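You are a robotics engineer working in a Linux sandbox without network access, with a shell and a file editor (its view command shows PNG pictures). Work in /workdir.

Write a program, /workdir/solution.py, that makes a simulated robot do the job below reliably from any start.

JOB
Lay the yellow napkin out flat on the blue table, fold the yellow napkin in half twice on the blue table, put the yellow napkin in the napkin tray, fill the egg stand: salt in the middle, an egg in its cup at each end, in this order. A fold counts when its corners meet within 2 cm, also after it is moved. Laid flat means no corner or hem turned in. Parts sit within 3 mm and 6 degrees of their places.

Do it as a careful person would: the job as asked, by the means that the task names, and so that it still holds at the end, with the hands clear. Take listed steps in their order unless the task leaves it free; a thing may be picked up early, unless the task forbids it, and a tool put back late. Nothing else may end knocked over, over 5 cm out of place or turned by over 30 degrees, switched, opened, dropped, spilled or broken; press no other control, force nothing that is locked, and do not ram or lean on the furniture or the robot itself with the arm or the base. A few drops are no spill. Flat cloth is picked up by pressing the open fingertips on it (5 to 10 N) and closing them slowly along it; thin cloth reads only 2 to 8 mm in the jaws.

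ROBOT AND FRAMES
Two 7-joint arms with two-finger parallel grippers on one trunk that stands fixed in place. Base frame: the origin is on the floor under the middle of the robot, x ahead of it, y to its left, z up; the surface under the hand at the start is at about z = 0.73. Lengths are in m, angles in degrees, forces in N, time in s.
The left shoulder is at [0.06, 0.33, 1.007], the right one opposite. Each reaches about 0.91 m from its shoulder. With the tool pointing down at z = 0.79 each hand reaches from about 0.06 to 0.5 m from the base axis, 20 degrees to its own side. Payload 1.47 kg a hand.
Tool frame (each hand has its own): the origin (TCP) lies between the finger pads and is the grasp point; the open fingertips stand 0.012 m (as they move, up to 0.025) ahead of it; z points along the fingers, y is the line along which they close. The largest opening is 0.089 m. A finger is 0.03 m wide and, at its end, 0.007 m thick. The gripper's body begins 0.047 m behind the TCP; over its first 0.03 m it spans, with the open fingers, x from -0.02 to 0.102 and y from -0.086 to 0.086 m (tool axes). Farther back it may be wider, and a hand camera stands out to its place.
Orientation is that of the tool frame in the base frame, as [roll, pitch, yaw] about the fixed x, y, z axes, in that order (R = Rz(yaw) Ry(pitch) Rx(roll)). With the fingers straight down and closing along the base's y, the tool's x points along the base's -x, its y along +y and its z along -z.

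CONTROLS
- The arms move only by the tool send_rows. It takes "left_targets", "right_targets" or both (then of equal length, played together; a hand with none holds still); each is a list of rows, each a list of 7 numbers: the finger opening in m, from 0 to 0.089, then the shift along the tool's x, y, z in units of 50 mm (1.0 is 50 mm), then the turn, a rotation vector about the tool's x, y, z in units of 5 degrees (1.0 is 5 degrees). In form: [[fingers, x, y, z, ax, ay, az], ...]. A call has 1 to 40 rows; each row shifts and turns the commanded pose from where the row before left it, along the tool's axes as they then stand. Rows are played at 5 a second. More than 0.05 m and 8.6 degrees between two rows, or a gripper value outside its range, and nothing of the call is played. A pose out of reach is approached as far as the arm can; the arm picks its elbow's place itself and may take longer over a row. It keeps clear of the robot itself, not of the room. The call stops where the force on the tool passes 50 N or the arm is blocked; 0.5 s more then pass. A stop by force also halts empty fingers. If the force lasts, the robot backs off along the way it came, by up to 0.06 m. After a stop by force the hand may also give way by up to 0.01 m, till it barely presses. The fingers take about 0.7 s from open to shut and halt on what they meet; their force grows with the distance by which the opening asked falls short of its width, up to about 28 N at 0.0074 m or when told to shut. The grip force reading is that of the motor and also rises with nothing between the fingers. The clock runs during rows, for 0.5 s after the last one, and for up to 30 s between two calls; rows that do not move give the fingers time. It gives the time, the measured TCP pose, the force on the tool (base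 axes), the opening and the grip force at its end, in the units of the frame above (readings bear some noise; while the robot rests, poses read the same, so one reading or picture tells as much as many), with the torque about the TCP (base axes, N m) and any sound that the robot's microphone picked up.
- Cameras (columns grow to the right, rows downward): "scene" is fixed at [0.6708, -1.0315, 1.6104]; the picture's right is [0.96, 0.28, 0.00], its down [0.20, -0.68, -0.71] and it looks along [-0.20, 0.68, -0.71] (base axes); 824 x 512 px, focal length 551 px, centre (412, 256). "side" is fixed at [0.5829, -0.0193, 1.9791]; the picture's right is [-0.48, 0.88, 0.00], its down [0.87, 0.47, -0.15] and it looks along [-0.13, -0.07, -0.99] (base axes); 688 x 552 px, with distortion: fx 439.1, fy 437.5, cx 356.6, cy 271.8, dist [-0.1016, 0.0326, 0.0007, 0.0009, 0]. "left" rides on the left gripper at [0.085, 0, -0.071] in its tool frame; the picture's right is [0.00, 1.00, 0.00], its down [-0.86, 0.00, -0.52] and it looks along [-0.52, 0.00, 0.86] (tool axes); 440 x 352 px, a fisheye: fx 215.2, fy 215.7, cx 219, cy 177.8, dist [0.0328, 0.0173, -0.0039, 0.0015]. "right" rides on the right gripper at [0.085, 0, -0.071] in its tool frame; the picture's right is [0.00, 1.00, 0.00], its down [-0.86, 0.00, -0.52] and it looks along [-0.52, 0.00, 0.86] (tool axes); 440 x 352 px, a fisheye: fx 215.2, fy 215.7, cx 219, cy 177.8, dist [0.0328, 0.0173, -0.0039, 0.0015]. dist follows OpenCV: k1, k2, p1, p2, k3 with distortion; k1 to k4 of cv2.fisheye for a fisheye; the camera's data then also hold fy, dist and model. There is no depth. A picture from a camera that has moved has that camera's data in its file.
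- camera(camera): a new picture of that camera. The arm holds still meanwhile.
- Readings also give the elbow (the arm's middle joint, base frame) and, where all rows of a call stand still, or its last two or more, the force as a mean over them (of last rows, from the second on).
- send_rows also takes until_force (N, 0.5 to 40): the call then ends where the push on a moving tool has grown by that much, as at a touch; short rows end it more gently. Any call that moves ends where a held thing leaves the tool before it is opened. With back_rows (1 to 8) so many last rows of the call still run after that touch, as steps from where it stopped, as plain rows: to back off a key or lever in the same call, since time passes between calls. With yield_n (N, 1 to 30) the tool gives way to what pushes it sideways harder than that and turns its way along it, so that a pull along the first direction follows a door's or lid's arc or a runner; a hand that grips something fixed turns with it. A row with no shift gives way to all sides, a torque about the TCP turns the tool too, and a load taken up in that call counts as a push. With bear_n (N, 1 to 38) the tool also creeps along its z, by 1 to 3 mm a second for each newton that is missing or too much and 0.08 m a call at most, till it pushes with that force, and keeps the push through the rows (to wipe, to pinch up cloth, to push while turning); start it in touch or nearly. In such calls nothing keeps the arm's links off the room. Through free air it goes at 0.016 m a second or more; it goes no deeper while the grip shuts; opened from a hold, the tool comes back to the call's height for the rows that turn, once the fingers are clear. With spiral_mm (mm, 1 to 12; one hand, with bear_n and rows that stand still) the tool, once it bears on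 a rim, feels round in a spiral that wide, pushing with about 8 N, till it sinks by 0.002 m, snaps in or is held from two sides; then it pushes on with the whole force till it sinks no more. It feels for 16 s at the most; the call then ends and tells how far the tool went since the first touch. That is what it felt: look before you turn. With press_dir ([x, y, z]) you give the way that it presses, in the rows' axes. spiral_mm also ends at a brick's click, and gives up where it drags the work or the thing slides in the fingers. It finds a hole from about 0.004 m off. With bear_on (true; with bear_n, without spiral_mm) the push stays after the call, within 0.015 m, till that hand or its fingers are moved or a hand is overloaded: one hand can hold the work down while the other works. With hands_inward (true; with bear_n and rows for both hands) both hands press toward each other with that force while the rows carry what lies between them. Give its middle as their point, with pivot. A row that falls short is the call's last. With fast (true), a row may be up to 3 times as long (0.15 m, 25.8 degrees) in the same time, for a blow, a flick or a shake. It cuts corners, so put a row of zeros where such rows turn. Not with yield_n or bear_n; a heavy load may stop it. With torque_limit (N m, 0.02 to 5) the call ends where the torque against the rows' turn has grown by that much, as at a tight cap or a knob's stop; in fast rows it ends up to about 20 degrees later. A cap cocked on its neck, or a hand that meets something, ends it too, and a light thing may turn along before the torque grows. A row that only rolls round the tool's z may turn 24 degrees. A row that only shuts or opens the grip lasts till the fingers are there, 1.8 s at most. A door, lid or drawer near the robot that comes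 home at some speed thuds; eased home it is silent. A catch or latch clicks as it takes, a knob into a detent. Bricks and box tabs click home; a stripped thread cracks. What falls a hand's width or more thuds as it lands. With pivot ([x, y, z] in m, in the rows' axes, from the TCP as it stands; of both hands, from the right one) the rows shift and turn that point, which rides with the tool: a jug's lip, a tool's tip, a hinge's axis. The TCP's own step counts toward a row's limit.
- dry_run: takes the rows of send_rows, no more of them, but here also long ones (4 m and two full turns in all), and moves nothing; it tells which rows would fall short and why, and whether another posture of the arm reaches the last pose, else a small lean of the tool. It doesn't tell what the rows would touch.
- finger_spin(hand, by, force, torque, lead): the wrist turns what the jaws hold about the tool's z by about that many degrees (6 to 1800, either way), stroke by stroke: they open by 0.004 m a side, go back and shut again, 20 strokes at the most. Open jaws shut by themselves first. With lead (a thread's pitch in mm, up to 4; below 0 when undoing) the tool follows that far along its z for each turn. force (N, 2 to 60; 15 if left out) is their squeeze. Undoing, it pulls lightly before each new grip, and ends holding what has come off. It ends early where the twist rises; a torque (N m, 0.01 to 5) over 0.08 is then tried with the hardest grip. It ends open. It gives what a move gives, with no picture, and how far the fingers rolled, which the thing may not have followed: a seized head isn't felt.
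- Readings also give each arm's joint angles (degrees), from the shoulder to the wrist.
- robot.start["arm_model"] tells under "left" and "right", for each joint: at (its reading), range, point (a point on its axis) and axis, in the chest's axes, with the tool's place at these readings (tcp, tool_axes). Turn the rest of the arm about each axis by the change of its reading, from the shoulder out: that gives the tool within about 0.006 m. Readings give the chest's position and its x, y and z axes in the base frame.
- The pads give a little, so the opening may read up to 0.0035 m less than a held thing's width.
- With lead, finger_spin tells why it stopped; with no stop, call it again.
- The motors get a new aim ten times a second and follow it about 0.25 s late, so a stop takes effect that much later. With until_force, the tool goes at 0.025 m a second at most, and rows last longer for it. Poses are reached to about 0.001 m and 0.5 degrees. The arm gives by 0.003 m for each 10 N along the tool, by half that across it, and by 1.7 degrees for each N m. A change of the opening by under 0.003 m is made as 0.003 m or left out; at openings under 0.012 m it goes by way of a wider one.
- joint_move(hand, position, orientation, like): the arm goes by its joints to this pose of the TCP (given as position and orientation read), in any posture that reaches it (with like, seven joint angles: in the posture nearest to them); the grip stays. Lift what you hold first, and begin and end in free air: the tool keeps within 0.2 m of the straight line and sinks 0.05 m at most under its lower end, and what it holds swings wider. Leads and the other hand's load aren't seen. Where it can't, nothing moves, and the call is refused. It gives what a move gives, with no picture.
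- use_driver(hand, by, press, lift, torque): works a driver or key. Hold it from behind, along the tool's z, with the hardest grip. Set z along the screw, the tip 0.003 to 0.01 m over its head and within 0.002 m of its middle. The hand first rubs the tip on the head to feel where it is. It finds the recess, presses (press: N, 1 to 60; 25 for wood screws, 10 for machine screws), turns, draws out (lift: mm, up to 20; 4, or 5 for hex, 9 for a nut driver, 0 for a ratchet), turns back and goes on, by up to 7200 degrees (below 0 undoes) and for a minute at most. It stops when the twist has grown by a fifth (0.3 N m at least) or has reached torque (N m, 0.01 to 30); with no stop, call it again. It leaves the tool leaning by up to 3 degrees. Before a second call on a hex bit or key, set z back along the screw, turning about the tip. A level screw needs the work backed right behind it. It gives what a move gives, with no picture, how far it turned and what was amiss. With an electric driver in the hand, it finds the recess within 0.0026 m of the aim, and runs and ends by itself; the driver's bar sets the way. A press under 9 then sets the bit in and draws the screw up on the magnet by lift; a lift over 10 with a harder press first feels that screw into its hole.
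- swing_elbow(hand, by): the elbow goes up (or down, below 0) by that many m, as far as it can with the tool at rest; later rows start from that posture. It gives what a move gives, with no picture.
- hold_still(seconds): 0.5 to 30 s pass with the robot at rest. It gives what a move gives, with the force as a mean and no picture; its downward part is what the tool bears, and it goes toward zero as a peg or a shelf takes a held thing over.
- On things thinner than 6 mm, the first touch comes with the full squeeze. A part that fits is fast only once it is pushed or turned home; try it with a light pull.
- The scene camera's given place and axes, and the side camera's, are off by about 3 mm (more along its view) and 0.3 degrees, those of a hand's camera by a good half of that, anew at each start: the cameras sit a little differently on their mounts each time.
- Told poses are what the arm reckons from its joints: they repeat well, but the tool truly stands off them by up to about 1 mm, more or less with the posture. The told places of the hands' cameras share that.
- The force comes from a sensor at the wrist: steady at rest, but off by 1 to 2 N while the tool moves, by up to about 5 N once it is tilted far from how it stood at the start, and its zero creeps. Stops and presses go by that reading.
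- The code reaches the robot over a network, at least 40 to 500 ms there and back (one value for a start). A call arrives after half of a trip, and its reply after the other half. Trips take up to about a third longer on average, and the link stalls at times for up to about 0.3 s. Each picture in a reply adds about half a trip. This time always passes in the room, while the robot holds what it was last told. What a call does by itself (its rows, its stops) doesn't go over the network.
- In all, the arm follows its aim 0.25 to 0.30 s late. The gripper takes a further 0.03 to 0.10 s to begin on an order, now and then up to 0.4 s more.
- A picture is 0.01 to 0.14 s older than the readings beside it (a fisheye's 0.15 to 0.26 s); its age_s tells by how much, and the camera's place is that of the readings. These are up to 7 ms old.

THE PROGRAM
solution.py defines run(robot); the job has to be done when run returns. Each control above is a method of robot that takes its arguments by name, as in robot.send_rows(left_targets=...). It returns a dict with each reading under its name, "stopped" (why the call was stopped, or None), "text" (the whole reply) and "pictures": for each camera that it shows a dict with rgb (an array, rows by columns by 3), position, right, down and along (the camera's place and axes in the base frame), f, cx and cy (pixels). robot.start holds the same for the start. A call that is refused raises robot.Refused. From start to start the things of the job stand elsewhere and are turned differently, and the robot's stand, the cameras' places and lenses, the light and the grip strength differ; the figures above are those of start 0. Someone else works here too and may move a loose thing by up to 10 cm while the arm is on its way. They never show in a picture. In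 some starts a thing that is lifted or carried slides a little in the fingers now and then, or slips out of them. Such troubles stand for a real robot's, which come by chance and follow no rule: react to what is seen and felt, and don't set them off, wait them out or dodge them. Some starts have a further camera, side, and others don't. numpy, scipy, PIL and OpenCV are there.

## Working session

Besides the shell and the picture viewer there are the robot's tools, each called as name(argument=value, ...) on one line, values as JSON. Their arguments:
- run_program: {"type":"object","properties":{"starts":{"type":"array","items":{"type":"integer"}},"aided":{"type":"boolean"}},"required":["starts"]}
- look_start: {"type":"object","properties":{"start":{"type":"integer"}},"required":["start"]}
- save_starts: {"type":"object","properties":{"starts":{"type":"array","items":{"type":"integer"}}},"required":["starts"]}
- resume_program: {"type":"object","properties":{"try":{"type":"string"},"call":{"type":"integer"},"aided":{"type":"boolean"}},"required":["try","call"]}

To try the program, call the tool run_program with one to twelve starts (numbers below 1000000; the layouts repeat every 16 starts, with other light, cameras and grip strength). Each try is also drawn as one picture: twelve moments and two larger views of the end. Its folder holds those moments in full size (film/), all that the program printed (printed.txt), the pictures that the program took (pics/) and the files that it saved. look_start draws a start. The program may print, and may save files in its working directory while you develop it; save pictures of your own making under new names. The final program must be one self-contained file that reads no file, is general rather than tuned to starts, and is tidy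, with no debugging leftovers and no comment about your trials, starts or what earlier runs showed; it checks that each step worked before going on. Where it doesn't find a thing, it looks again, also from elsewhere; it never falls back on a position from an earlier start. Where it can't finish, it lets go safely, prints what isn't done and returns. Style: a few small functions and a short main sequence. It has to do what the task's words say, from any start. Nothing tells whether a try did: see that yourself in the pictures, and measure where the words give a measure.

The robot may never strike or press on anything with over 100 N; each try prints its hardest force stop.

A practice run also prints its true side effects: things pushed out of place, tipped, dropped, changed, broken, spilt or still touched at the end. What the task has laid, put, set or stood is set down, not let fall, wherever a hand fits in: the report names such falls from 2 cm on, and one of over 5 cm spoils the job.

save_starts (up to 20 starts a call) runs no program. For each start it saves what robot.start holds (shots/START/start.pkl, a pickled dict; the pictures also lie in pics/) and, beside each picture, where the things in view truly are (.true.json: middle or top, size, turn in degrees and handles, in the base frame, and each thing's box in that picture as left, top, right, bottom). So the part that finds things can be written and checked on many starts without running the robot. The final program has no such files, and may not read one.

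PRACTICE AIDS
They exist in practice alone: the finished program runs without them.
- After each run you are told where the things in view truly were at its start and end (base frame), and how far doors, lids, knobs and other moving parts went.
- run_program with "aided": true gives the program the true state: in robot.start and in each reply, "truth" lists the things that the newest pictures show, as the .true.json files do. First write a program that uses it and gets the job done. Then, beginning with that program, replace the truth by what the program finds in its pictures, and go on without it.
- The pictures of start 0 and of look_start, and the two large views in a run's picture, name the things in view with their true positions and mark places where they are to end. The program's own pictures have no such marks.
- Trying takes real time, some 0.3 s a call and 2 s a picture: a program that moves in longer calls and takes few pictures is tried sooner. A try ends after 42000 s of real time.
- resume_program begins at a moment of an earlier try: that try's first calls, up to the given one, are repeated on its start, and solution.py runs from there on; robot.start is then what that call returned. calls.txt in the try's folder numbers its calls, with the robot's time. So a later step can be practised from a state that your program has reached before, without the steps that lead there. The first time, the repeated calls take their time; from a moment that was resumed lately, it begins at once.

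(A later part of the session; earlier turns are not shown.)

```bash
cd /workdir && cat src/f_napkin.py src/g_cloth.py
```

```text
# ---------------------------------------------------------------- reading the napkin

STRIPE = 0.025
STRIPE_MARGINS = (0.017, 0.042)         # between the outer stripes and their hems
INSET = 0.015                           # from a corner to the middle of the fingers

# A place to pinch: its index on the rim, how surely it is a corner of the cloth, and how far it stands out.
Site = collections.namedtuple('Site', 'index xy inward corner tip')


def normal(v):
    return np.array([-v[1], v[0]])


def meeting(p, u, q, v):
    """Where the line through p along u meets the line through q along v."""
    return p + u * cross(q - p, v) / cross(u, v)


class Outline:
    """The napkin as seen from above: its rim, counterclockwise, and its white stripes."""

    def __init__(self, view, mask):
        self.view, self.rim = view, trace(view, mask)
        self.middle = view.xy[mask].mean(0)
        self.spread = cv2.contourArea(self.rim.astype(np.float32)) / CLOTH ** 2
        self.white = (view.yellow < 0.66 * np.percentile(view.yellow[mask], 70)).astype(np.float32)
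        back, ahead = self.rim - np.roll(self.rim, 14, 0), np.roll(self.rim, -14, 0) - self.rim
        self.bend = np.degrees(np.arctan2(cross(back, ahead), (back * ahead).sum(1)))
        self.tips = np.flatnonzero((self.bend == ndimage.maximum_filter1d(self.bend, 25, mode='wrap')) & (self.bend > 33))

    def walk(self, i, way):
        return self.rim[(i + way * np.arange(400)) % len(self.rim)]

    def stripe_beside(self, points, inward):
        """How well a stripe runs along these points at one of the margins that it keeps from a hem."""
        near = np.linspace(0.002, 0.006, 3)
        margins = np.add.outer(STRIPE_MARGINS, (-0.002, 0, 0.002)).reshape(-1, 1, 1, 1)
        inner, outer = (self.view.sample(self.white, points + (margins + offsets[:, None, None]) * inward).mean((1, 2))
                        for offsets in (np.r_[near, STRIPE - near], np.r_[-near, STRIPE + near]))
        return (inner - outer).max()

    def corner(self, i):
        """How surely a tip is a corner of the cloth: square, with a stripe along one of its hems."""
        ahead, back = self.walk(i, 1), self.walk(i, -1)
        flanks = unit(ahead[40] - ahead[8]), unit(back[40] - back[8])
        if abs(flanks[0] @ flanks[1]) > 0.32:
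            return 0.0
        apex = meeting(ahead[8], flanks[0], back[8], flanks[1])
        match = max(self.stripe_beside(apex + np.outer(np.arange(0.008, 0.06, 0.003), a), b) for a, b in (flanks, flanks[::-1]))
        return ramp(match, 0.45, 0.7) * ramp(np.linalg.norm(apex - self.rim[i]), 0.016, 0.007)

    def hem(self, i, j):
        """How surely the rim from i to j is one hem: straight, with the stripes beside it or square to it."""
        count, chord = (j - i) % len(self.rim), self.rim[j] - self.rim[i]
        straight = ramp(np.linalg.norm(chord) * 1000 / max(count, 1), 0.88, 0.96)
        if not straight or not 80 < count < 370:
            return 0.0
        points, inward = self.walk(i, 1)[6:count - 6:4], normal(unit(chord))
        band = self.view.sample(self.white, points + np.arange(0.005, 0.05, 0.004)[:, None, None] * inward)
        square = band.mean(0).var() / (band.var() + 0.02)
        return straight * max(0.15, ramp(self.stripe_beside(points, inward), 0.25, 0.6), 0.8 * ramp(square, 0.4, 0.7))

    def sites(self):
        sites, step = [], round(INSET * 1000)
        for i in self.tips:
            ahead, back, corner, tip = self.walk(i, 1), self.walk(i, -1), self.corner(i), ramp(self.bend[i], 30, 100)
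            sites += [Site(i, flank[step], way * normal(unit(flank[42] - flank[6])), corner, 0.6 * tip) for way, flank in ((1, ahead), (-1, back))]
            if self.bend[i] > 55:
                sites.append(Site(i, ahead[0], unit(ahead[25] + back[25] - 2 * ahead[0]), corner, tip))
        for i in range(0, len(self.rim), 18):
            if np.abs(np.roll(self.bend, 16 - i)[:33]).max() < 33:
                sites.append(Site(i, self.rim[i], normal(unit(self.walk(i, 1)[14] - self.walk(i, -1)[14])), 0.0, 0.0))
        return sites

    def worth(self, a, b):
        """How much holding these two sites promises to open the napkin, and whether they end one whole hem."""
        a, b = (a, b) if (b.index - a.index) % len(self.rim) < len(self.rim) / 2 else (b, a)
        chord, hem = self.rim[b.index] - self.rim[a.index], self.hem(a.index, b.index)
        length, across = np.linalg.norm(chord), ramp(min(s.inward @ normal(unit(chord)) for s in (a, b)), 0.5, 0.9)
        whole = hem * ramp(length, CLOTH - 0.03, CLOTH - 0.012) * (length < CLOTH + 0.015) * ramp(min(a.tip, b.tip), 0.2, 0.4)
        doubled = hem * min(a.corner, b.corner) * (length < CLOTH - 0.03)
        ends = sum(0.8 * s.corner + 0.3 * s.tip for s in (a, b)) * (1 - 0.7 * doubled)
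        return ends + min(length, 0.33) / 0.3 + (1.5 * hem + 2 * whole) * (0.7 + 0.3 * across), whole > 0.3

    def quadrangle(self):
        """The corners of the four lines that fit the rim best, counterclockwise."""
        rough = cv2.boxPoints(cv2.minAreaRect(self.rim.astype(np.float32)))
        rough = rough[::1 if cross(rough[1] - rough[0], rough[2] - rough[1]) > 0 else -1]
        lines = []
        for a, b in zip(rough, np.roll(rough, -1, 0)):
            share = (self.rim - a) @ (b - a) / ((b - a) @ (b - a))
            side = self.rim[(np.abs(share - 0.5) < 0.36) & (cross(unit(b - a), self.rim - self.middle) < 0)]
            lines.append(cv2.fitLine(side.astype(np.float32), cv2.DIST_L1, 0, 1e-4, 1e-3).reshape(2, 2))
        return np.array([meeting(p, u, q, v) for (u, p), (v, q) in zip(np.roll(lines, 1, 0), lines)], float)

    def facing(self, way):
        """The corners, counterclockwise, beginning with the side that faces this way."""
        corners = self.quadrangle()
        sides = np.roll(corners, -1, 0) - corners
        return np.roll(corners, -np.argmax([cross(way, unit(side)) for side in sides]), 0)

    def sides(self):
        corners = self.quadrangle()
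        return np.linalg.norm(np.roll(corners, -1, 0) - corners, axis=1)

    def blunt(self):
        return np.array([np.linalg.norm(self.rim - corner, axis=1).min() for corner in self.quadrangle()])

    def is_flat(self):
        return self.spread > 0.94 and self.sides().min() > CLOTH - 0.018 and self.blunt().max() < 0.008


def aside(hand, xy):
    return at((0.38, xy[1] + SIDE[hand] * 0.3), 1.06), down(270 * SIDE[hand]), OPEN


def view_napkin(arms, table, xy):
    """Looks from above, and again from elsewhere while the napkin is not wholly in view."""
    others = [table.spot(0.2, 0.5), table.spot(0.2, 0.25), table.spot(0.2, 0.75)]
    for attempt in range(5):
        xy = np.clip(xy, table.spot(0.1, 0.8), table.spot(0.26, 0.25))
        arms.travel({'right': eye(xy, 0.42, -270), 'left': aside('left', (0, min(xy[1], table.left - 0.4)))})
        view = Overhead(arms.picture('right'), xy, 0.32)
        arms.unwind()
        mask = napkin_mask(view) & (view.xy[..., 0] > table.front - 0.03)
        if mask.sum() < 3000:
            xy = others[attempt % 3]
            continue
        outline = Outline(view, mask)
        note(arms, outline)
        if np.abs(outline.rim[:, 1] - xy[1]).max() < 0.22 or np.abs(outline.middle[1] - xy[1]) < 0.03:
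            return outline
        xy = outline.middle
    raise Failed('the napkin is not in view')


# ---------------------------------------------------------------- handling cloth

HELD = 0.0011           # the jaws read more than this with cloth between them
MARGIN = 0.008          # from the cloth's edge to the finger that starts outside it
TUNE = dict(bite=0.032, slow=True)
# Ways to let go: the hand's lean, its opening, and its distances from the end and heights as it leaves.
STROKE = 0, 0.03, (-0.013, 0.003), (-0.05, 0.003), (-0.05, 0.04), (-0.05, 0.11)
PLAIN = 0, 0.02, (-0.005, 0.005), (-0.015, 0.01), (-0.02, 0.04), (-0.02, 0.11)
DRAW = 35, 0.02, (0, 0.005), (-0.02, 0.035), (-0.04, 0.07), (-0.04, 0.11)
LEANS = Rotation.from_euler('YX', sorted(itertools.product(range(-25, 46, 5), (0, -4, 4, -8, 8)),
                                         key=lambda lean: abs(lean[0]) + 4 * abs(lean[1])), degrees=True).as_matrix()


def tips_at(xy, height, axes, opening):
    """The pose that puts the fingertips over this place, with the hand's lowest point so high above the table."""
    p = at(xy, 0) - TIPS * axes[:, 2]
    return p + UP * (TABLE + height - hand_points(p, axes, opening)[:, 2].min()), axes, opening


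class Grip:
    """A pinch across the cloth's edge: one finger starts just outside it, the other stands a bite inside."""

    def __init__(self, hand, site, yaw, bite):
        self.hand, self.site, self.yaw, self.bite = hand, site, yaw, bite
        self.opening, self.start, self.xy = self.layout()
        choices = down(yaw) @ LEANS
        reached = in_reach(hand, at(self.start, TABLE + 0.005) - TIPS * choices[..., 2], choices)
        self.axes, self.reached = choices[reached.argmax()], reached.any()

    def layout(self):
        """The opening with which the fingers come down, their middle then, and the place where they meet."""
        return self.bite + MARGIN, self.site.xy + self.site.inward * (self.bite - MARGIN) / 2, self.site.xy + self.site.inward * self.bite

    def pose(self, xy, height, opening):
        """The hand over this place; of leaning fingers, the low corners count."""
        return tips_at(xy - self.axes[:2, 0] * np.clip(-0.03 * self.axes[2, 0], -0.01, 0.01), height, self.axes, opening)

    def open(self, height):
        return self.pose(self.start, height, self.opening)

    def shut(self, height):
        return self.pose(self.xy, height, 0.0)

    def cost(self, table):
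        room = table.leeway(hand_points(*self.open(0)))
        if not self.reached or room < 0.002 or self.site.xy[0] < table.front - 0.002:
            return np.inf
        return 4 * abs(self.axes[2, 1]) + 0.6 * abs(self.axes[2, 0]) + 30 * max(0, 0.008 - room)


class Pleat(Grip):
    """A pinch with both fingers on the cloth, which gathers a bite from either side."""

    def layout(self):
        return 2 * self.bite, self.site.xy, self.site.xy


def grips_at(table, hand, site, bite, kind=Grip):
    """The ways in which this hand can pinch at a site, each with its cost."""
    yaws = SIDE[hand] * ((SIDE[hand] * (bearing(site.inward) + 90) + 5) % 180 - 5 + np.array([0, 180]))
    grips = [kind(hand, site, yaw, bite) for yaw in yaws if abs(yaw) < 328]
    return [(cost, grip) for cost, grip in ((grip.cost(table), grip) for grip in grips) if cost < np.inf]


class Bar:
    """One or two grips that move as a whole; facing along its yaw, the left hand is on the left."""

    def __init__(self, grips, yaw=None):
        self.grips, self.hands = grips, [g.hand for g in grips]
        self.middle, self.span = np.mean([g.xy for g in grips], 0), np.linalg.norm(grips[0].xy - grips[-1].xy)
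        self.yaw = (bearing(grips[0].xy - grips[1].xy) + 90) % 360 - 180 if yaw is None else yaw

    def pose(self, middle, height, yaw, opening=0.0, lean=np.eye(3)):
        poses = {}
        for g in self.grips:
            xy = middle + turn(UP, yaw - self.yaw)[:2, :2] @ unit(g.xy - self.middle) * self.span / 2
            axes = reaching(g.hand, at(xy, TABLE + height) + lean @ UP * TIPS, g.yaw + yaw - self.yaw, lean)
            poses[g.hand] = tips_at(xy, height, axes, opening)
        return poses

    def can_turn(self, yaw):
        return all(-8 < SIDE[g.hand] * (g.yaw + yaw - self.yaw) < 328 for g in self.grips)

    def laying(self, end, yaw, way, path, release, floor=0.0):
        """Poses that lead along this way to the end and let go there."""
        degrees, opening, *leaving = release
        lean = turn(at(normal(way), 0), degrees)
        return [self.pose(end - back * way, floor + height, yaw, width, lean)
                for steps, width in (((*path, (0, 0.005)), 0.0), (leaving, opening)) for back, height in steps]

    def can(self, arms, table, legs):
        """Whether the hands reach the cloth and then these poses, clear of each other and of the things."""
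        above, on = ({g.hand: g.open(height) for g in self.grips} for height in (0.12, 0))
        for leg in (on, *legs):
            bodies = [hand_points(*pose) for pose in leg.values()]
            if table.leeway(np.concatenate(bodies)) < 0.002 or len(bodies) == 2 and spatial.distance.cdist(*bodies).min() < 0.008:
                return False
        return arms.can(above, on, above, legs[0], legs[-3])


def holding(arms, hands):
    return [h for h in hands if arms.width(h) > HELD]


def let_go(arms, hands):
    arms.move({'rows': 2, **{h: (None, None, 0.035) for h in hands}}, {'step': 0.02, **{h: (arms.position(h) + UP * 0.04,) for h in hands}},
              {h: (at(arms.position(h), max(CLEAR, arms.position(h)[2] + 0.04)),) for h in hands})


def pinch(arms, grips):
    """Gathers the cloth between the fingers and lifts it a little. Gives the grips that failed, and then lets go."""
    hands, each = [g.hand for g in grips], lambda pose: {g.hand: pose(g) for g in grips}
    if arms.travel(each(lambda g: g.open(0.12))) or arms.move(each(lambda g: g.open(0.02)), {**each(lambda g: g.open(0.003)), 'step': 0.009}):
        let_go(arms, hands)
        return grips
    if TUNE['slow']:
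        arms.move({'rows': 6, **each(lambda g: ())}, bear_n=10)
        arms.move({'rows': round(grips[0].opening / 0.005),
                   **each(lambda g: (arms.position(g.hand) + at(g.xy - g.start, 0), None, 0.0))}, bear_n=10)
    else:
        arms.move({'rows': 3}, {'rows': 4, **each(lambda g: g.shut(0.003))}, bear_n=6)
    widths = np.array([arms.width(h) for h in hands])
    arms.move(each(lambda g: (g.shut(0.025)[0] + at(g.xy - g.start, 0) * 0.6,)), step=0.012)
    log('pinch', TUNE, [(g.hand[0], np.round(g.xy, 3).tolist(), round(g.yaw), np.round(g.axes[2, :2], 2).tolist()) for g in grips], widths, np.array([arms.width(h) for h in hands]))
    peek(arms, hands, 'lift')
    failed = [g for g in grips if g.hand not in holding(arms, hands)]
    if failed:
        arms.move(each(lambda g: g.shut(0.004)), step=0.015)
        arms.move({'rows': 2}, {'rows': 5, **each(lambda g: g.open(0.002))}, bear_n=5)
        arms.move({**each(lambda g: g.open(0.04)), 'step': 0.02}, each(lambda g: g.open(0.12)))
    return failed


def lift(arms, bar, over, goal, yaw, hang):
    """Raises the napkin over this place and takes it, turning, to the goal."""
    stages = (0.7 * bar.middle + 0.3 * over, 0.4, 0), (0.3 * bar.middle + 0.4 * over + 0.3 * goal, 0.8, 0.25), ((over + goal) / 2, 1, 0.6), (goal, 1, 1)
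    return arms.move(*(bar.pose(xy, share * hang, bar.yaw + part * (yaw - bar.yaw)) for xy, share, part in stages), step=0.04)


def stretch(arms, bar, middle, height, yaw):
    """Draws the hands apart till the cloth between them is taut."""
    bar.span = max(bar.span, min(bar.span + 0.2, CLOTH - 0.012))
    arms.move(bar.pose(middle, height, yaw), step=0.005, until_force=2)
    tips = [arms.position(h) + TIPS * arms.axes(h)[:, 2] for h in HANDS]
    bar.span = np.linalg.norm(tips[0] - tips[1]) - 0.005
    log('stretched', bar.span, arms.state['left_force'], arms.state['right_force'], [arms.width(h) for h in HANDS], napkin(arms, True))


def lay(arms, legs):
    *path, end, opened, stroked, raised, clear = legs
    arms.move(*path, {**end, 'step': 0.015}, {'rows': 1}, step=0.035)
    peek(arms, list(end), 'laid')
    truth(arms, 'laid')
    arms.move({**opened, 'rows': 2}, {'rows': 1})
    peek(arms, list(end), 'open')
    arms.move({**stroked, 'step': 0.01}, {**raised, 'step': 0.02}, clear)


def trailing(hang):
    """Distances from the end, and heights, that lower a napkin that hangs so far and drag it a little."""
    return (hang + 0.05, hang + 0.01), (hang - 0.03, hang - 0.04), (0.04, 0.03)


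def spreading(patch, bar, whole):
    """How far the napkin hangs from this bar, where the bar starts to lay it in the patch, and its poses from there."""
    hang = np.hypot(CLOTH, 0 if whole else CLOTH - 2 * INSET - bar.span) - bar.grips[0].bite
    side = sum(SIDE[g.hand] * g.site.corner for g in bar.grips) * max(0, 0.12 - bar.span / 2) * (bar.span > 0)
    end = patch.point(min(hang - CLOTH / 2, 0.76 - patch.centre[0]), side)
    return hang, end - (hang + 0.05) * patch.away, bar.laying(end, patch.yaw, patch.away, trailing(hang), STROKE)


def choose_bar(arms, table, patch, outline, avoid, chance):
    """The grips that promise to open the napkin most, and whether they hold a whole hem."""
    sites = outline.sites()
    bite = TUNE['bite'] if outline.spread > 0.35 else 0.04
    luck = [chance() - 1.5 * sum(np.linalg.norm(s.xy - xy) < 0.02 for xy in avoid)
            - 0.4 * ramp((s.xy - patch.centre) @ patch.away, 0.06, 0.14) * (1 - s.corner) for s in sites]
    options = {h: [grips_at(table, h, site, bite) for site in sites] for h in HANDS}
    choices = []
    for i, j in itertools.combinations(range(len(sites)), 2):
        if 0.1 < np.linalg.norm(sites[i].xy - sites[j].xy) < 0.35:
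            worth, whole = outline.worth(sites[i], sites[j])
            for left, right in ((i, j), (j, i)):
                for (cost, a), (more, b) in itertools.product(options['left'][left], options['right'][right]):
                    bar = Bar([a, b])
                    if abs(bar.yaw) < 115 and bar.can_turn(patch.yaw):
                        choices.append((worth + luck[i] + luck[j] - cost - more - abs(bar.yaw) / 200, bar, whole))
    for hand, (i, site) in itertools.product(HANDS, enumerate(sites)):
        choices += [(0.8 * site.corner + 0.3 * site.tip + luck[i] - cost - 0.5, Bar([grip], patch.yaw), False) for cost, grip in options[hand][i]]
    for merit, bar, whole in sorted(choices, key=lambda choice: -choice[0]):
        if bar.can(arms, table, spreading(patch, bar, whole)[2]):
            log('BAR', merit, 'whole' if whole else '', round(bar.yaw), bar.span, [round(float(g.site.corner), 2) for g in bar.grips],
                'flip', [round(float(g.site.inward @ heading(bar.yaw)), 1) for g in bar.grips])
            mark(outline, bar)
            return bar, whole
    raise Failed('there is no room to take hold of the napkin')


def make_room(arms, patch, bar):
    """Takes a hand that is not part of the bar out of the way."""
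    for hand in set(HANDS) - set(bar.hands):
        arms.travel({hand: (at(arms.position(hand), max(arms.position(hand)[2] + 0.03, CLEAR)), None, OPEN)}, {hand: aside(hand, patch.centre)})


def spread(arms, table, patch, outline, avoid, chance):
    """Lifts the napkin, draws it taut and lays it down moving away from the robot. Gives the places where a pinch failed."""
    bar, whole = choose_bar(arms, table, patch, outline, avoid, chance)
    make_room(arms, patch, bar)
    failed = pinch(arms, bar.grips)
    if failed:
        return [g.site.xy for g in failed]
    hang, start, _ = spreading(patch, bar, whole)
    bar.span *= 0.98
    lift(arms, bar, outline.middle, start, patch.yaw, hang + 0.01)
    if len(holding(arms, bar.hands)) == 2:
        stretch(arms, bar, start, hang + 0.01, patch.yaw)
    held = [g for g in bar.grips if g.hand in holding(arms, bar.hands)]
    if not held:
        let_go(arms, bar.hands)
        return []
    if len(held) < len(bar.grips):
        log('LOST ONE')
        bar, whole = Bar(held, bar.yaw), False
        make_room(arms, patch, bar)
    lay(arms, spreading(patch, bar, whole)[2])
    return []
```

```bash
cd /workdir && cat src/h_fold.py src/y_debug.py src/z_main.py exp/lib3.py exp/lib4.py exp/e28.py
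```

```text
# ---------------------------------------------------------------- folding and stowing

def mid_bars(table, a, b, bite):
    """The bars that pleat the napkin near both ends of the line from a to b, the easiest first."""
    along, bars = unit(b - a), []
    for inset in (0.025, 0.031, 0.04):
        sites = [Site(0, xy, normal(along), 0.0, 0.0) for xy in (a + inset * along, b - inset * along)]
        for left, right in (sites, sites[::-1]):
            pairs = itertools.product(grips_at(table, 'left', left, bite, Pleat), grips_at(table, 'right', right, bite, Pleat))
            bars += [(cost + more + 30 * inset - 0.0005 * (abs(g.yaw) + abs(h.yaw)), Bar([g, h])) for (cost, g), (more, h) in pairs]
    return [bar for _, bar in sorted(bars, key=lambda pair: pair[0]) if abs(bar.yaw) < 125]


def halve(arms, table, patch, outline, ways, bite, releases):
    """Lifts the napkin by its middle line, so that it hangs in two halves, and trails it down one of these ways."""
    a, b, c, d = outline.facing(ways[0])
    hang = np.linalg.norm(c + d - a - b) / 4 - bite
    for bar, release, way in itertools.product(mid_bars(table, (a + d) / 2, (b + c) / 2, bite), releases, ways):
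        yaw, end = patch.yaw + 90 * round((bar.yaw - patch.yaw) / 90), patch.centre + way * (hang - bite) / 2
        legs = bar.laying(end, yaw, way, trailing(hang), release)
        if bar.can_turn(yaw) and bar.can(arms, table, legs):
            mark(outline, bar)
            log('HALVE', round(bar.yaw), way, release[:2], bar.span, hang)
            if pinch(arms, bar.grips):
                return False
            arms.move(bar.pose(bar.middle, hang + 0.025, bar.yaw), step=0.02)
            truth(arms, 'up')
            arms.move(bar.pose(end - (hang + 0.05) * way, hang + 0.025, yaw), {'rows': 2}, step=0.025)
            lay(arms, legs)
            return True
    raise Failed('there is no room to fold the napkin')


def side_grips(table, hands, a, b, bite, shares=(0.5, 0.42, 0.58)):
    """The ways to pinch the side from a to b about its middle, the easiest first."""
    sites = [(abs(share - 0.5), Site(0, a + share * (b - a), normal(unit(b - a)), 0.0, 0.0)) for share in shares]
    return [(cost + 5 * off, grip) for off, site in sites for hand in hands for cost, grip in grips_at(table, hand, site, bite)]


def fold_over(arms, table, patch, outline, ways, release):
    """Takes one of the short sides, which face these ways, by its middle and lays it on the other."""
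    choices = []
    for way in ways:
        a, b, c, d = outline.facing(way)
        choices += [(cost, grip, (a, b, c, d)) for cost, grip in side_grips(table, HANDS, a, b, TUNE['bite'])]
    for _, grip, (a, b, c, d) in sorted(choices, key=lambda choice: choice[0]):
        bar, way = Bar([grip], bearing(grip.site.inward)), normal(unit(c - d))
        end = d + (c - d) * np.linalg.norm(grip.site.xy - a) / np.linalg.norm(b - a) - grip.bite * way
        length = np.linalg.norm(end - grip.xy)
        path = (0.75 * length, 0.07), (0.5 * length, 0.115), (0.25 * length, 0.08), (0.015, 0.03)
        legs = bar.laying(end, bearing(way), unit(end - grip.xy), path, release, 0.002)
        if bar.can(arms, table, legs):
            mark(outline, bar)
            log('FOLD', grip.hand, end, release[:2])
            make_room(arms, patch, bar)
            if pinch(arms, [grip]):
                return False
            lay(arms, legs)
            return True
    raise Failed('there is no room to fold the napkin')


def stow(arms, table, patch, outline, open_side, releases):
    """Lifts the folded napkin by the middle of its open side and trails it down in the tray."""
    tray, (a, b, c, d), bite = table.one('tray'), outline.facing(open_side), 0.036
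    yaw, hang = (tray.yaw + 45) % 90 - 45, CLOTH / 2 - bite
    way = -heading(yaw)
    end = tray.xy + way * (hang - CLOTH / 4)
    path = (hang + 0.06, hang + 0.045), (hang + 0.02, hang + 0.005), (hang - 0.04, hang - 0.045), (0.03, 0.03)
    for (_, grip), release in itertools.product(sorted(side_grips(table, ['right'], a, b, bite), key=lambda pair: pair[0]), releases):
        bar = Bar([grip], bearing(grip.site.inward))
        legs = bar.laying(end, yaw, way, path, release, 0.008)
        if bar.can_turn(yaw) and bar.can(arms, table, legs):
            mark(outline, bar)
            log('STOW', bite, release[:2])
            make_room(arms, patch, bar)
            if pinch(arms, [grip]):
                return False
            arms.move(bar.pose(0.7 * bar.middle + 0.3 * outline.middle, 0.08, bar.yaw), bar.pose(outline.middle, hang + 0.06, bar.yaw), step=0.025)
            truth(arms, 'up')
            arms.move(legs[0], {'rows': 2}, step=0.025)
            truth(arms, 'carried')
            lay(arms, legs)
            return True
    raise Failed('there is no room to lay the napkin in the tray')

# ---- debugging
ARMS = []
NOTES = [0]
RNG = []
LAST = []


def log(*items):
    def short(v):
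        if isinstance(v, (float, np.floating)):
            return f'{v:.3f}'
        if isinstance(v, np.ndarray):
            return str(np.round(v, 4).tolist())
        if isinstance(v, dict) and 'own_corners' in v:
            return f"own={v['own_corners']} top={v['top_z']} open={v['lies_open']}"
        return v.split('; the commanded')[0][:200] if isinstance(v, str) else str(v)
    with open('log.txt', 'a') as f:
        f.write(f"{ARMS[0].state['time']:6.1f} " + ' '.join(short(v) for v in items) + '\n')


def napkin(arms, fresh=False):
    if fresh:
        arms.state.update(arms.robot.camera(camera='scene'))
    t = arms.state.get('truth') or []
    found = [o for o in (t['things'] if isinstance(t, dict) else t) if o['name'] == 'yellow napkin']
    return found[0] if found else None


def retune():
    if not RNG:
        RNG.append(np.random.default_rng(int(abs(ARMS[0].robot.start['left_position'][0]) * 1e4)))
    TUNE['slow'] = bool(RNG[0].integers(2))


def truth(arms, tag):
    n = napkin(arms, True)
    if n:
        c = np.array(n['own_corners'])
        log('TRUTH', tag, 'apart', round(1000 * spatial.distance.pdist(c).max()), n)
        return c


def shot(arms, hand, tag):
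    NOTES[0] += 1
    im = cv2.resize(arms.picture(hand)['rgb'][20:290, 70:370, ::-1], None, fx=2, fy=2, interpolation=cv2.INTER_CUBIC)
    cv2.imwrite(f'shot_{NOTES[0]:02d}_{tag}.png', im)


def mark(o, bar):
    name, im, px = LAST
    for g in bar.grips:
        cv2.arrowedLine(im, px(g.start - g.site.inward * g.opening / 2), px(g.start + g.site.inward * g.opening / 2), (0, 0, 255) if g.hand == 'right' else (255, 0, 0), 3, tipLength=.3)
    cv2.putText(im, str(list(TUNE.values())), (5, 478), 0, 1, (0, 0, 0), 2)
    cv2.imwrite(name, im)


def peek(arms, hands, tag):
    NOTES[0] += 1
    crops = [arms.picture(h)['rgb'][140:290, 145:295, ::-1] for h in hands]
    im = cv2.resize(np.hstack(crops + [np.zeros_like(crops[0])] * (2 - len(crops))), None, fx=2, fy=2, interpolation=cv2.INTER_CUBIC)
    cv2.putText(im, f"{arms.state['time']:.0f} {tag} {[round(arms.width(h) * 1000, 1) for h in hands]}", (5, 290), 0, .8, (0, 255, 0), 2)
    cv2.imwrite(f'peek_{NOTES[0]:02d}_{tag}.png', im)


def note(arms, o):
    pic = o.view.pic
    view = Overhead(pic, o.view.xy.mean((0, 1)), 0.26)
    im = np.ascontiguousarray(cv2.remap(pic['rgb'], view.uv, None, cv2.INTER_CUBIC)[::-1, ::-1, ::-1])
    px = lambda p: tuple(int(round(x)) for x in (np.array(im.shape[1::-1]) - 1 - (np.asarray(p[:2]) - view.origin)[::-1] / view.cell))
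    for i in o.tips:
        if o.corner(i) > 0:
            cv2.putText(im, f'{o.corner(i):.1f}', px(o.rim[i]), 0, .7, (255, 255, 255), 2)
    n = napkin(arms, True)
    for p in n['own_corners'] if n else []:
        cv2.drawMarker(im, px(p), (0, 255, 0), 0, 12, 2)
    cv2.putText(im, f"t={arms.state['time']:.0f} a={o.spread:.2f}", (5, 510), 0, 1, (0, 0, 0), 2)
    NOTES[0] += 1
    cv2.imwrite(f'nap_{NOTES[0]:02d}.png', im)
    LAST[:] = f'nap_{NOTES[0]:02d}.png', im, px
    log('view', NOTES[0], o.spread, np.round(o.sides(), 3), np.round(o.blunt() * 1000), n)
    log('joints', *(np.round(arms.state[h + '_joint angles']).astype(int) for h in HANDS))


def note_things(arms, view, found, merit):
    pic = [p for p in arms.state['pictures'].values()][-1]
    im = np.ascontiguousarray(cv2.remap(pic['rgb'], view.uv, None, cv2.INTER_CUBIC)[..., ::-1])
    names = {'cup': 'egg cup', 'egg': 'boiled egg', 'salt': 'salt shaker', 'holder': 'pulp egg holder', 'stand': 'egg stand', 'tray': 'tray'}
    NOTES[0] += 1
    for t in found:
        cv2.polylines(im, [np.round((view.silhouette(t.body()) - view.origin) / view.cell * 8).astype(np.int32)[:, ::-1]], True, (0, 0, 255), 1, cv2.LINE_AA, 3)
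        T = arms.state.get('truth') or []
        T = [o.get('centre', o.get('top')) for o in (T['things'] if isinstance(T, dict) else T) if o['name'] == names[t.kind]]
        error = min((t.xy - c[:2] for c in T), key=np.linalg.norm) * 1000 if T else None
        log('seen', NOTES[0], t.kind, t.xy, t.foot, 'lying' if t.lying else '', round(t.yaw), merit, 'err', None if error is None else np.round(error, 1))
    cv2.imwrite(f'thing_{NOTES[0]:02d}.png', im[::-1, ::-1])


def seated(arms):
    T = arms.state.get('truth') or []
    T = T['things'] if isinstance(T, dict) else T
    stand = [o['centre'] for o in T if o['name'] == 'egg stand']
    if not stand:
        return 'no stand in truth'
    rel = lambda o: np.round((np.array(o['centre']) - stand[0]) * 1000).astype(int).tolist()[:2]
    return ' '.join(f"{o['name'].split()[-1]}{rel(o)}z{o['foot_top_z'][0]}t{o['tilt']}".replace(' ', '') for o in T
                    if o['name'] in ('egg cup', 'boiled egg', 'salt shaker') and abs(rel(o)[0]) < 40)


def run(robot):
    arms = Arms(robot)
    ARMS.append(arms)
    try:
        table = Table(arms)
        patch = choose_patch(table)
        if any(t.kind in RADIUS and t.foot == TABLE and gap(patch.corners, t.xy) < 0.06 for t in table.things):
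            calibrate(arms, table)
            clear_patch(arms, table, patch)
        avoid, rng = [], np.random.default_rng(0)
        for attempt in range(9):
            outline = view_napkin(arms, table, patch.centre)
            if outline.is_flat() or attempt > 4 and outline.spread > 0.93:
                break
            if attempt == 8:
                return
            retune()
            failed = spread(arms, table, patch, outline, avoid, lambda: rng.uniform(0, 0.2))
            avoid = avoid + failed if failed else []
        for step in (fold, turn_round, fold, stow):
            for attempt in range(2):
                retune()
                if step is fold and TUNE['sweep'] == 0:
                    retune()
                log(step.__name__.upper())
                done = step(arms, table, patch, outline)
                outline = view_napkin(arms, table, table.one('tray').xy if done and step is stow else patch.centre)
                if done:
                    break
    except Exception:
        import traceback
        log(*traceback.format_exc().split('\n')[-6:])


def start(robot):
    """no survey; layout 12"""
    arms = Arms(robot)
    ARMS.append(arms)
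    table = Table.__new__(Table)
    table.front, table.left = 0.42, 0.445
    table.things = [Thing('tray', (0.678, -0.331), -109), Thing('stand', (0.715, 0.27), 90), Thing('holder', (0.5, 0.27), 90),
                    Thing('salt', (0.603, 0.241)), Thing('egg', (0.442, 0.225))]
    arms.hue['right'] = table_hue(robot.start['pictures']['right'])
    return arms, table, Patch((0.605, -0.02), 0)


def run(robot):
    try:
        main(*start(robot))
    except Exception:
        import traceback
        log(*traceback.format_exc().split('\n')[-8:])


def each_of(grips):
    return lambda pose: {g.hand: pose(g) for g in grips}


def press(arms, grips, force):
    arms.move({'rows': 6, **each_of(grips)(lambda g: ())}, bear_n=force)


def smooth(arms, grips, force=6):
    """Presses the shut fingers on the cloth and draws them apart."""
    each = each_of(grips)
    arms.move({**each(lambda g: g.shut(0.02)), 'step': 0.03}, {**each(lambda g: g.shut(0.003)), 'step': 0.009})
    press(arms, grips, force)
    arms.move({'rows': 12, **each(lambda g: (arms.position(g.hand) + at(g.start - g.xy, 0), None, g.opening))}, bear_n=force)
    arms.move({**each(lambda g: g.open(0.04)), 'step': 0.015})
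    for g in grips:
        shot(arms, g.hand, 'ironed')
    arms.move(each(lambda g: g.open(0.11)))


def iron(arms, table, grips):
    arms.travel(each_of(grips)(lambda g: g.shut(0.11)))
    arms.move(each_of(grips)(lambda g: g.shut(0.04)), {'rows': 1})
    for g in grips:
        shot(arms, g.hand, 'before')
    smooth(arms, grips)
    truth(arms, 'ironed')


def corner_sites(a, b):
    along = unit(b - a)
    return [Site(0, xy, normal(along), 1.0, 1.0) for xy in (a + INSET * along, b - INSET * along)]


def easiest(table, hand, site, bite, kind=Grip):
    return min(grips_at(table, hand, site, bite, kind), key=lambda pair: pair[0] - 0.0005 * abs(pair[1].yaw))[1]


LOOSEN = 0, 0.03, (-0.012, 0.004), (-0.009, 0.012), (-0.009, 0.04), (-0.009, 0.11)


def flip(arms, table, patch, outline, grips, end, yaw):
    bar = Bar(grips, None if len(grips) == 2 else bearing(grips[0].site.inward))
    length = np.linalg.norm(end - bar.middle)
    path = (0.75 * length, 0.07), (0.5 * length, 0.115), (0.25 * length, 0.08), (0.015, 0.03)
    legs = bar.laying(end, yaw, unit(end - bar.middle), path, LOOSEN)
    log('FOLD', bar.can(arms, table, legs), end)
    mark(outline, bar)
    make_room(arms, patch, bar)
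    if pinch(arms, grips):
        raise Failed('pinch')
    lay(arms, legs)
    truth(arms, 'released')


def slide(arms, table, outline, way, shifts):
    a, b, c, d = outline.facing(way)
    inward = normal(unit(b - a))
    grips = [easiest(table, h, Site(0, a + share * (b - a) + 0.035 * inward, inward, 0, 0), 0.02, Pleat) for h, share in zip(HANDS, (0.2, 0.8) if a[1] > b[1] else (0.8, 0.2))]
    each = each_of(grips)
    arms.travel(each(lambda g: g.open(0.11)))
    arms.move(each(lambda g: g.open(0.02)), {**each(lambda g: g.open(0.003)), 'step': 0.009})
    press(arms, grips, 4)
    arms.move(*(each(lambda g: (arms.position(g.hand) + at(shift, 0),)) for shift in shifts), step=0.015, bear_n=4)
    arms.move({**each(lambda g: (arms.position(g.hand) + UP * 0.03,)), 'step': 0.015}, each(lambda g: (arms.position(g.hand) + UP * 0.11,)))
    truth(arms, 'slid')


def ferry(arms, table, patch, outline, crease, bite=0.033):
    tray, (a, b, c, d) = table.one('tray'), outline.facing(crease)
    middle, toward = (a + b + c + d) / 4, -normal(unit(b - a))
    grip = easiest(table, 'right', Site(0, middle + 0.02 * toward, unit(b - a), 0, 0), bite, Pleat)
    spin = (tray.yaw - grip.yaw + 45) % 90 - 45
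    way = turn(UP, spin)[:2, :2] @ toward
    goal = Pleat('right', Site(0, tray.xy + 0.02 * way, normal(way), 0, 0), grip.yaw + spin, 0.044)
    bar = Bar([grip], 0)
    mark(outline, bar)
    make_room(arms, patch, bar)
    if pinch(arms, [grip]):
        raise Failed('pinch')
    truth(arms, 'gathered')
    arms.move({'right': grip.shut(0.1)}, step=0.02)
    truth(arms, 'up')
    shot(arms, 'right', 'up')
    arms.move({'right': goal.pose(goal.xy - 0.02 * way, 0.1, 0)}, {'right': goal.pose(goal.xy - 0.02 * way, 0.07, 0)}, step=0.025)
    truth(arms, 'carried')
    goal.shut = lambda height: goal.pose(goal.xy, height + 0.006, 0)
    smooth(arms, [goal])
    truth(arms, 'stowed')


def main(arms, table, patch):
    outline = view_napkin(arms, table, patch.centre)
    slide(arms, table, outline, patch.away, [(0.012, 0.015)])
    outline = view_napkin(arms, table, patch.centre)
    table.front = 0.41
    a, b, c, d = outline.facing(-patch.away)
    yaw = bearing(d - c) - 90
    flip(arms, table, patch, outline, [easiest(table, h, s, 0.03) for h, s in zip(HANDS, corner_sites(a, b))], (c + d) / 2 - 0.03 * heading(yaw), yaw)
    outline = view_napkin(arms, table, patch.centre)
    slide(arms, table, outline, -patch.away, [(-0.105, 0.0), (-0.11, 0.025)])
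    outline = view_napkin(arms, table, patch.centre)
    a, b, c, d = outline.facing(patch.away)
    iron(arms, table, [easiest(table, h, s, 0.07) for h, s in zip(HANDS[::-1], corner_sites(a, b))])
    outline = view_napkin(arms, table, patch.centre)
    a, b, c, d = outline.facing(patch.left)
    site, target = corner_sites(a, b)[0], corner_sites(c, d)[1]
    flip(arms, table, patch, outline, [easiest(table, 'left', site, 0.035)], target.xy + 0.035 * target.inward, bearing(-target.inward))
    view_napkin(arms, table, patch.centre)
    iron(arms, table, [easiest(table, 'right', target, 0.075)])
    outline = view_napkin(arms, table, patch.centre)
    ferry(arms, table, patch, outline, patch.left)
    outline = view_napkin(arms, table, table.one('tray').xy)
```

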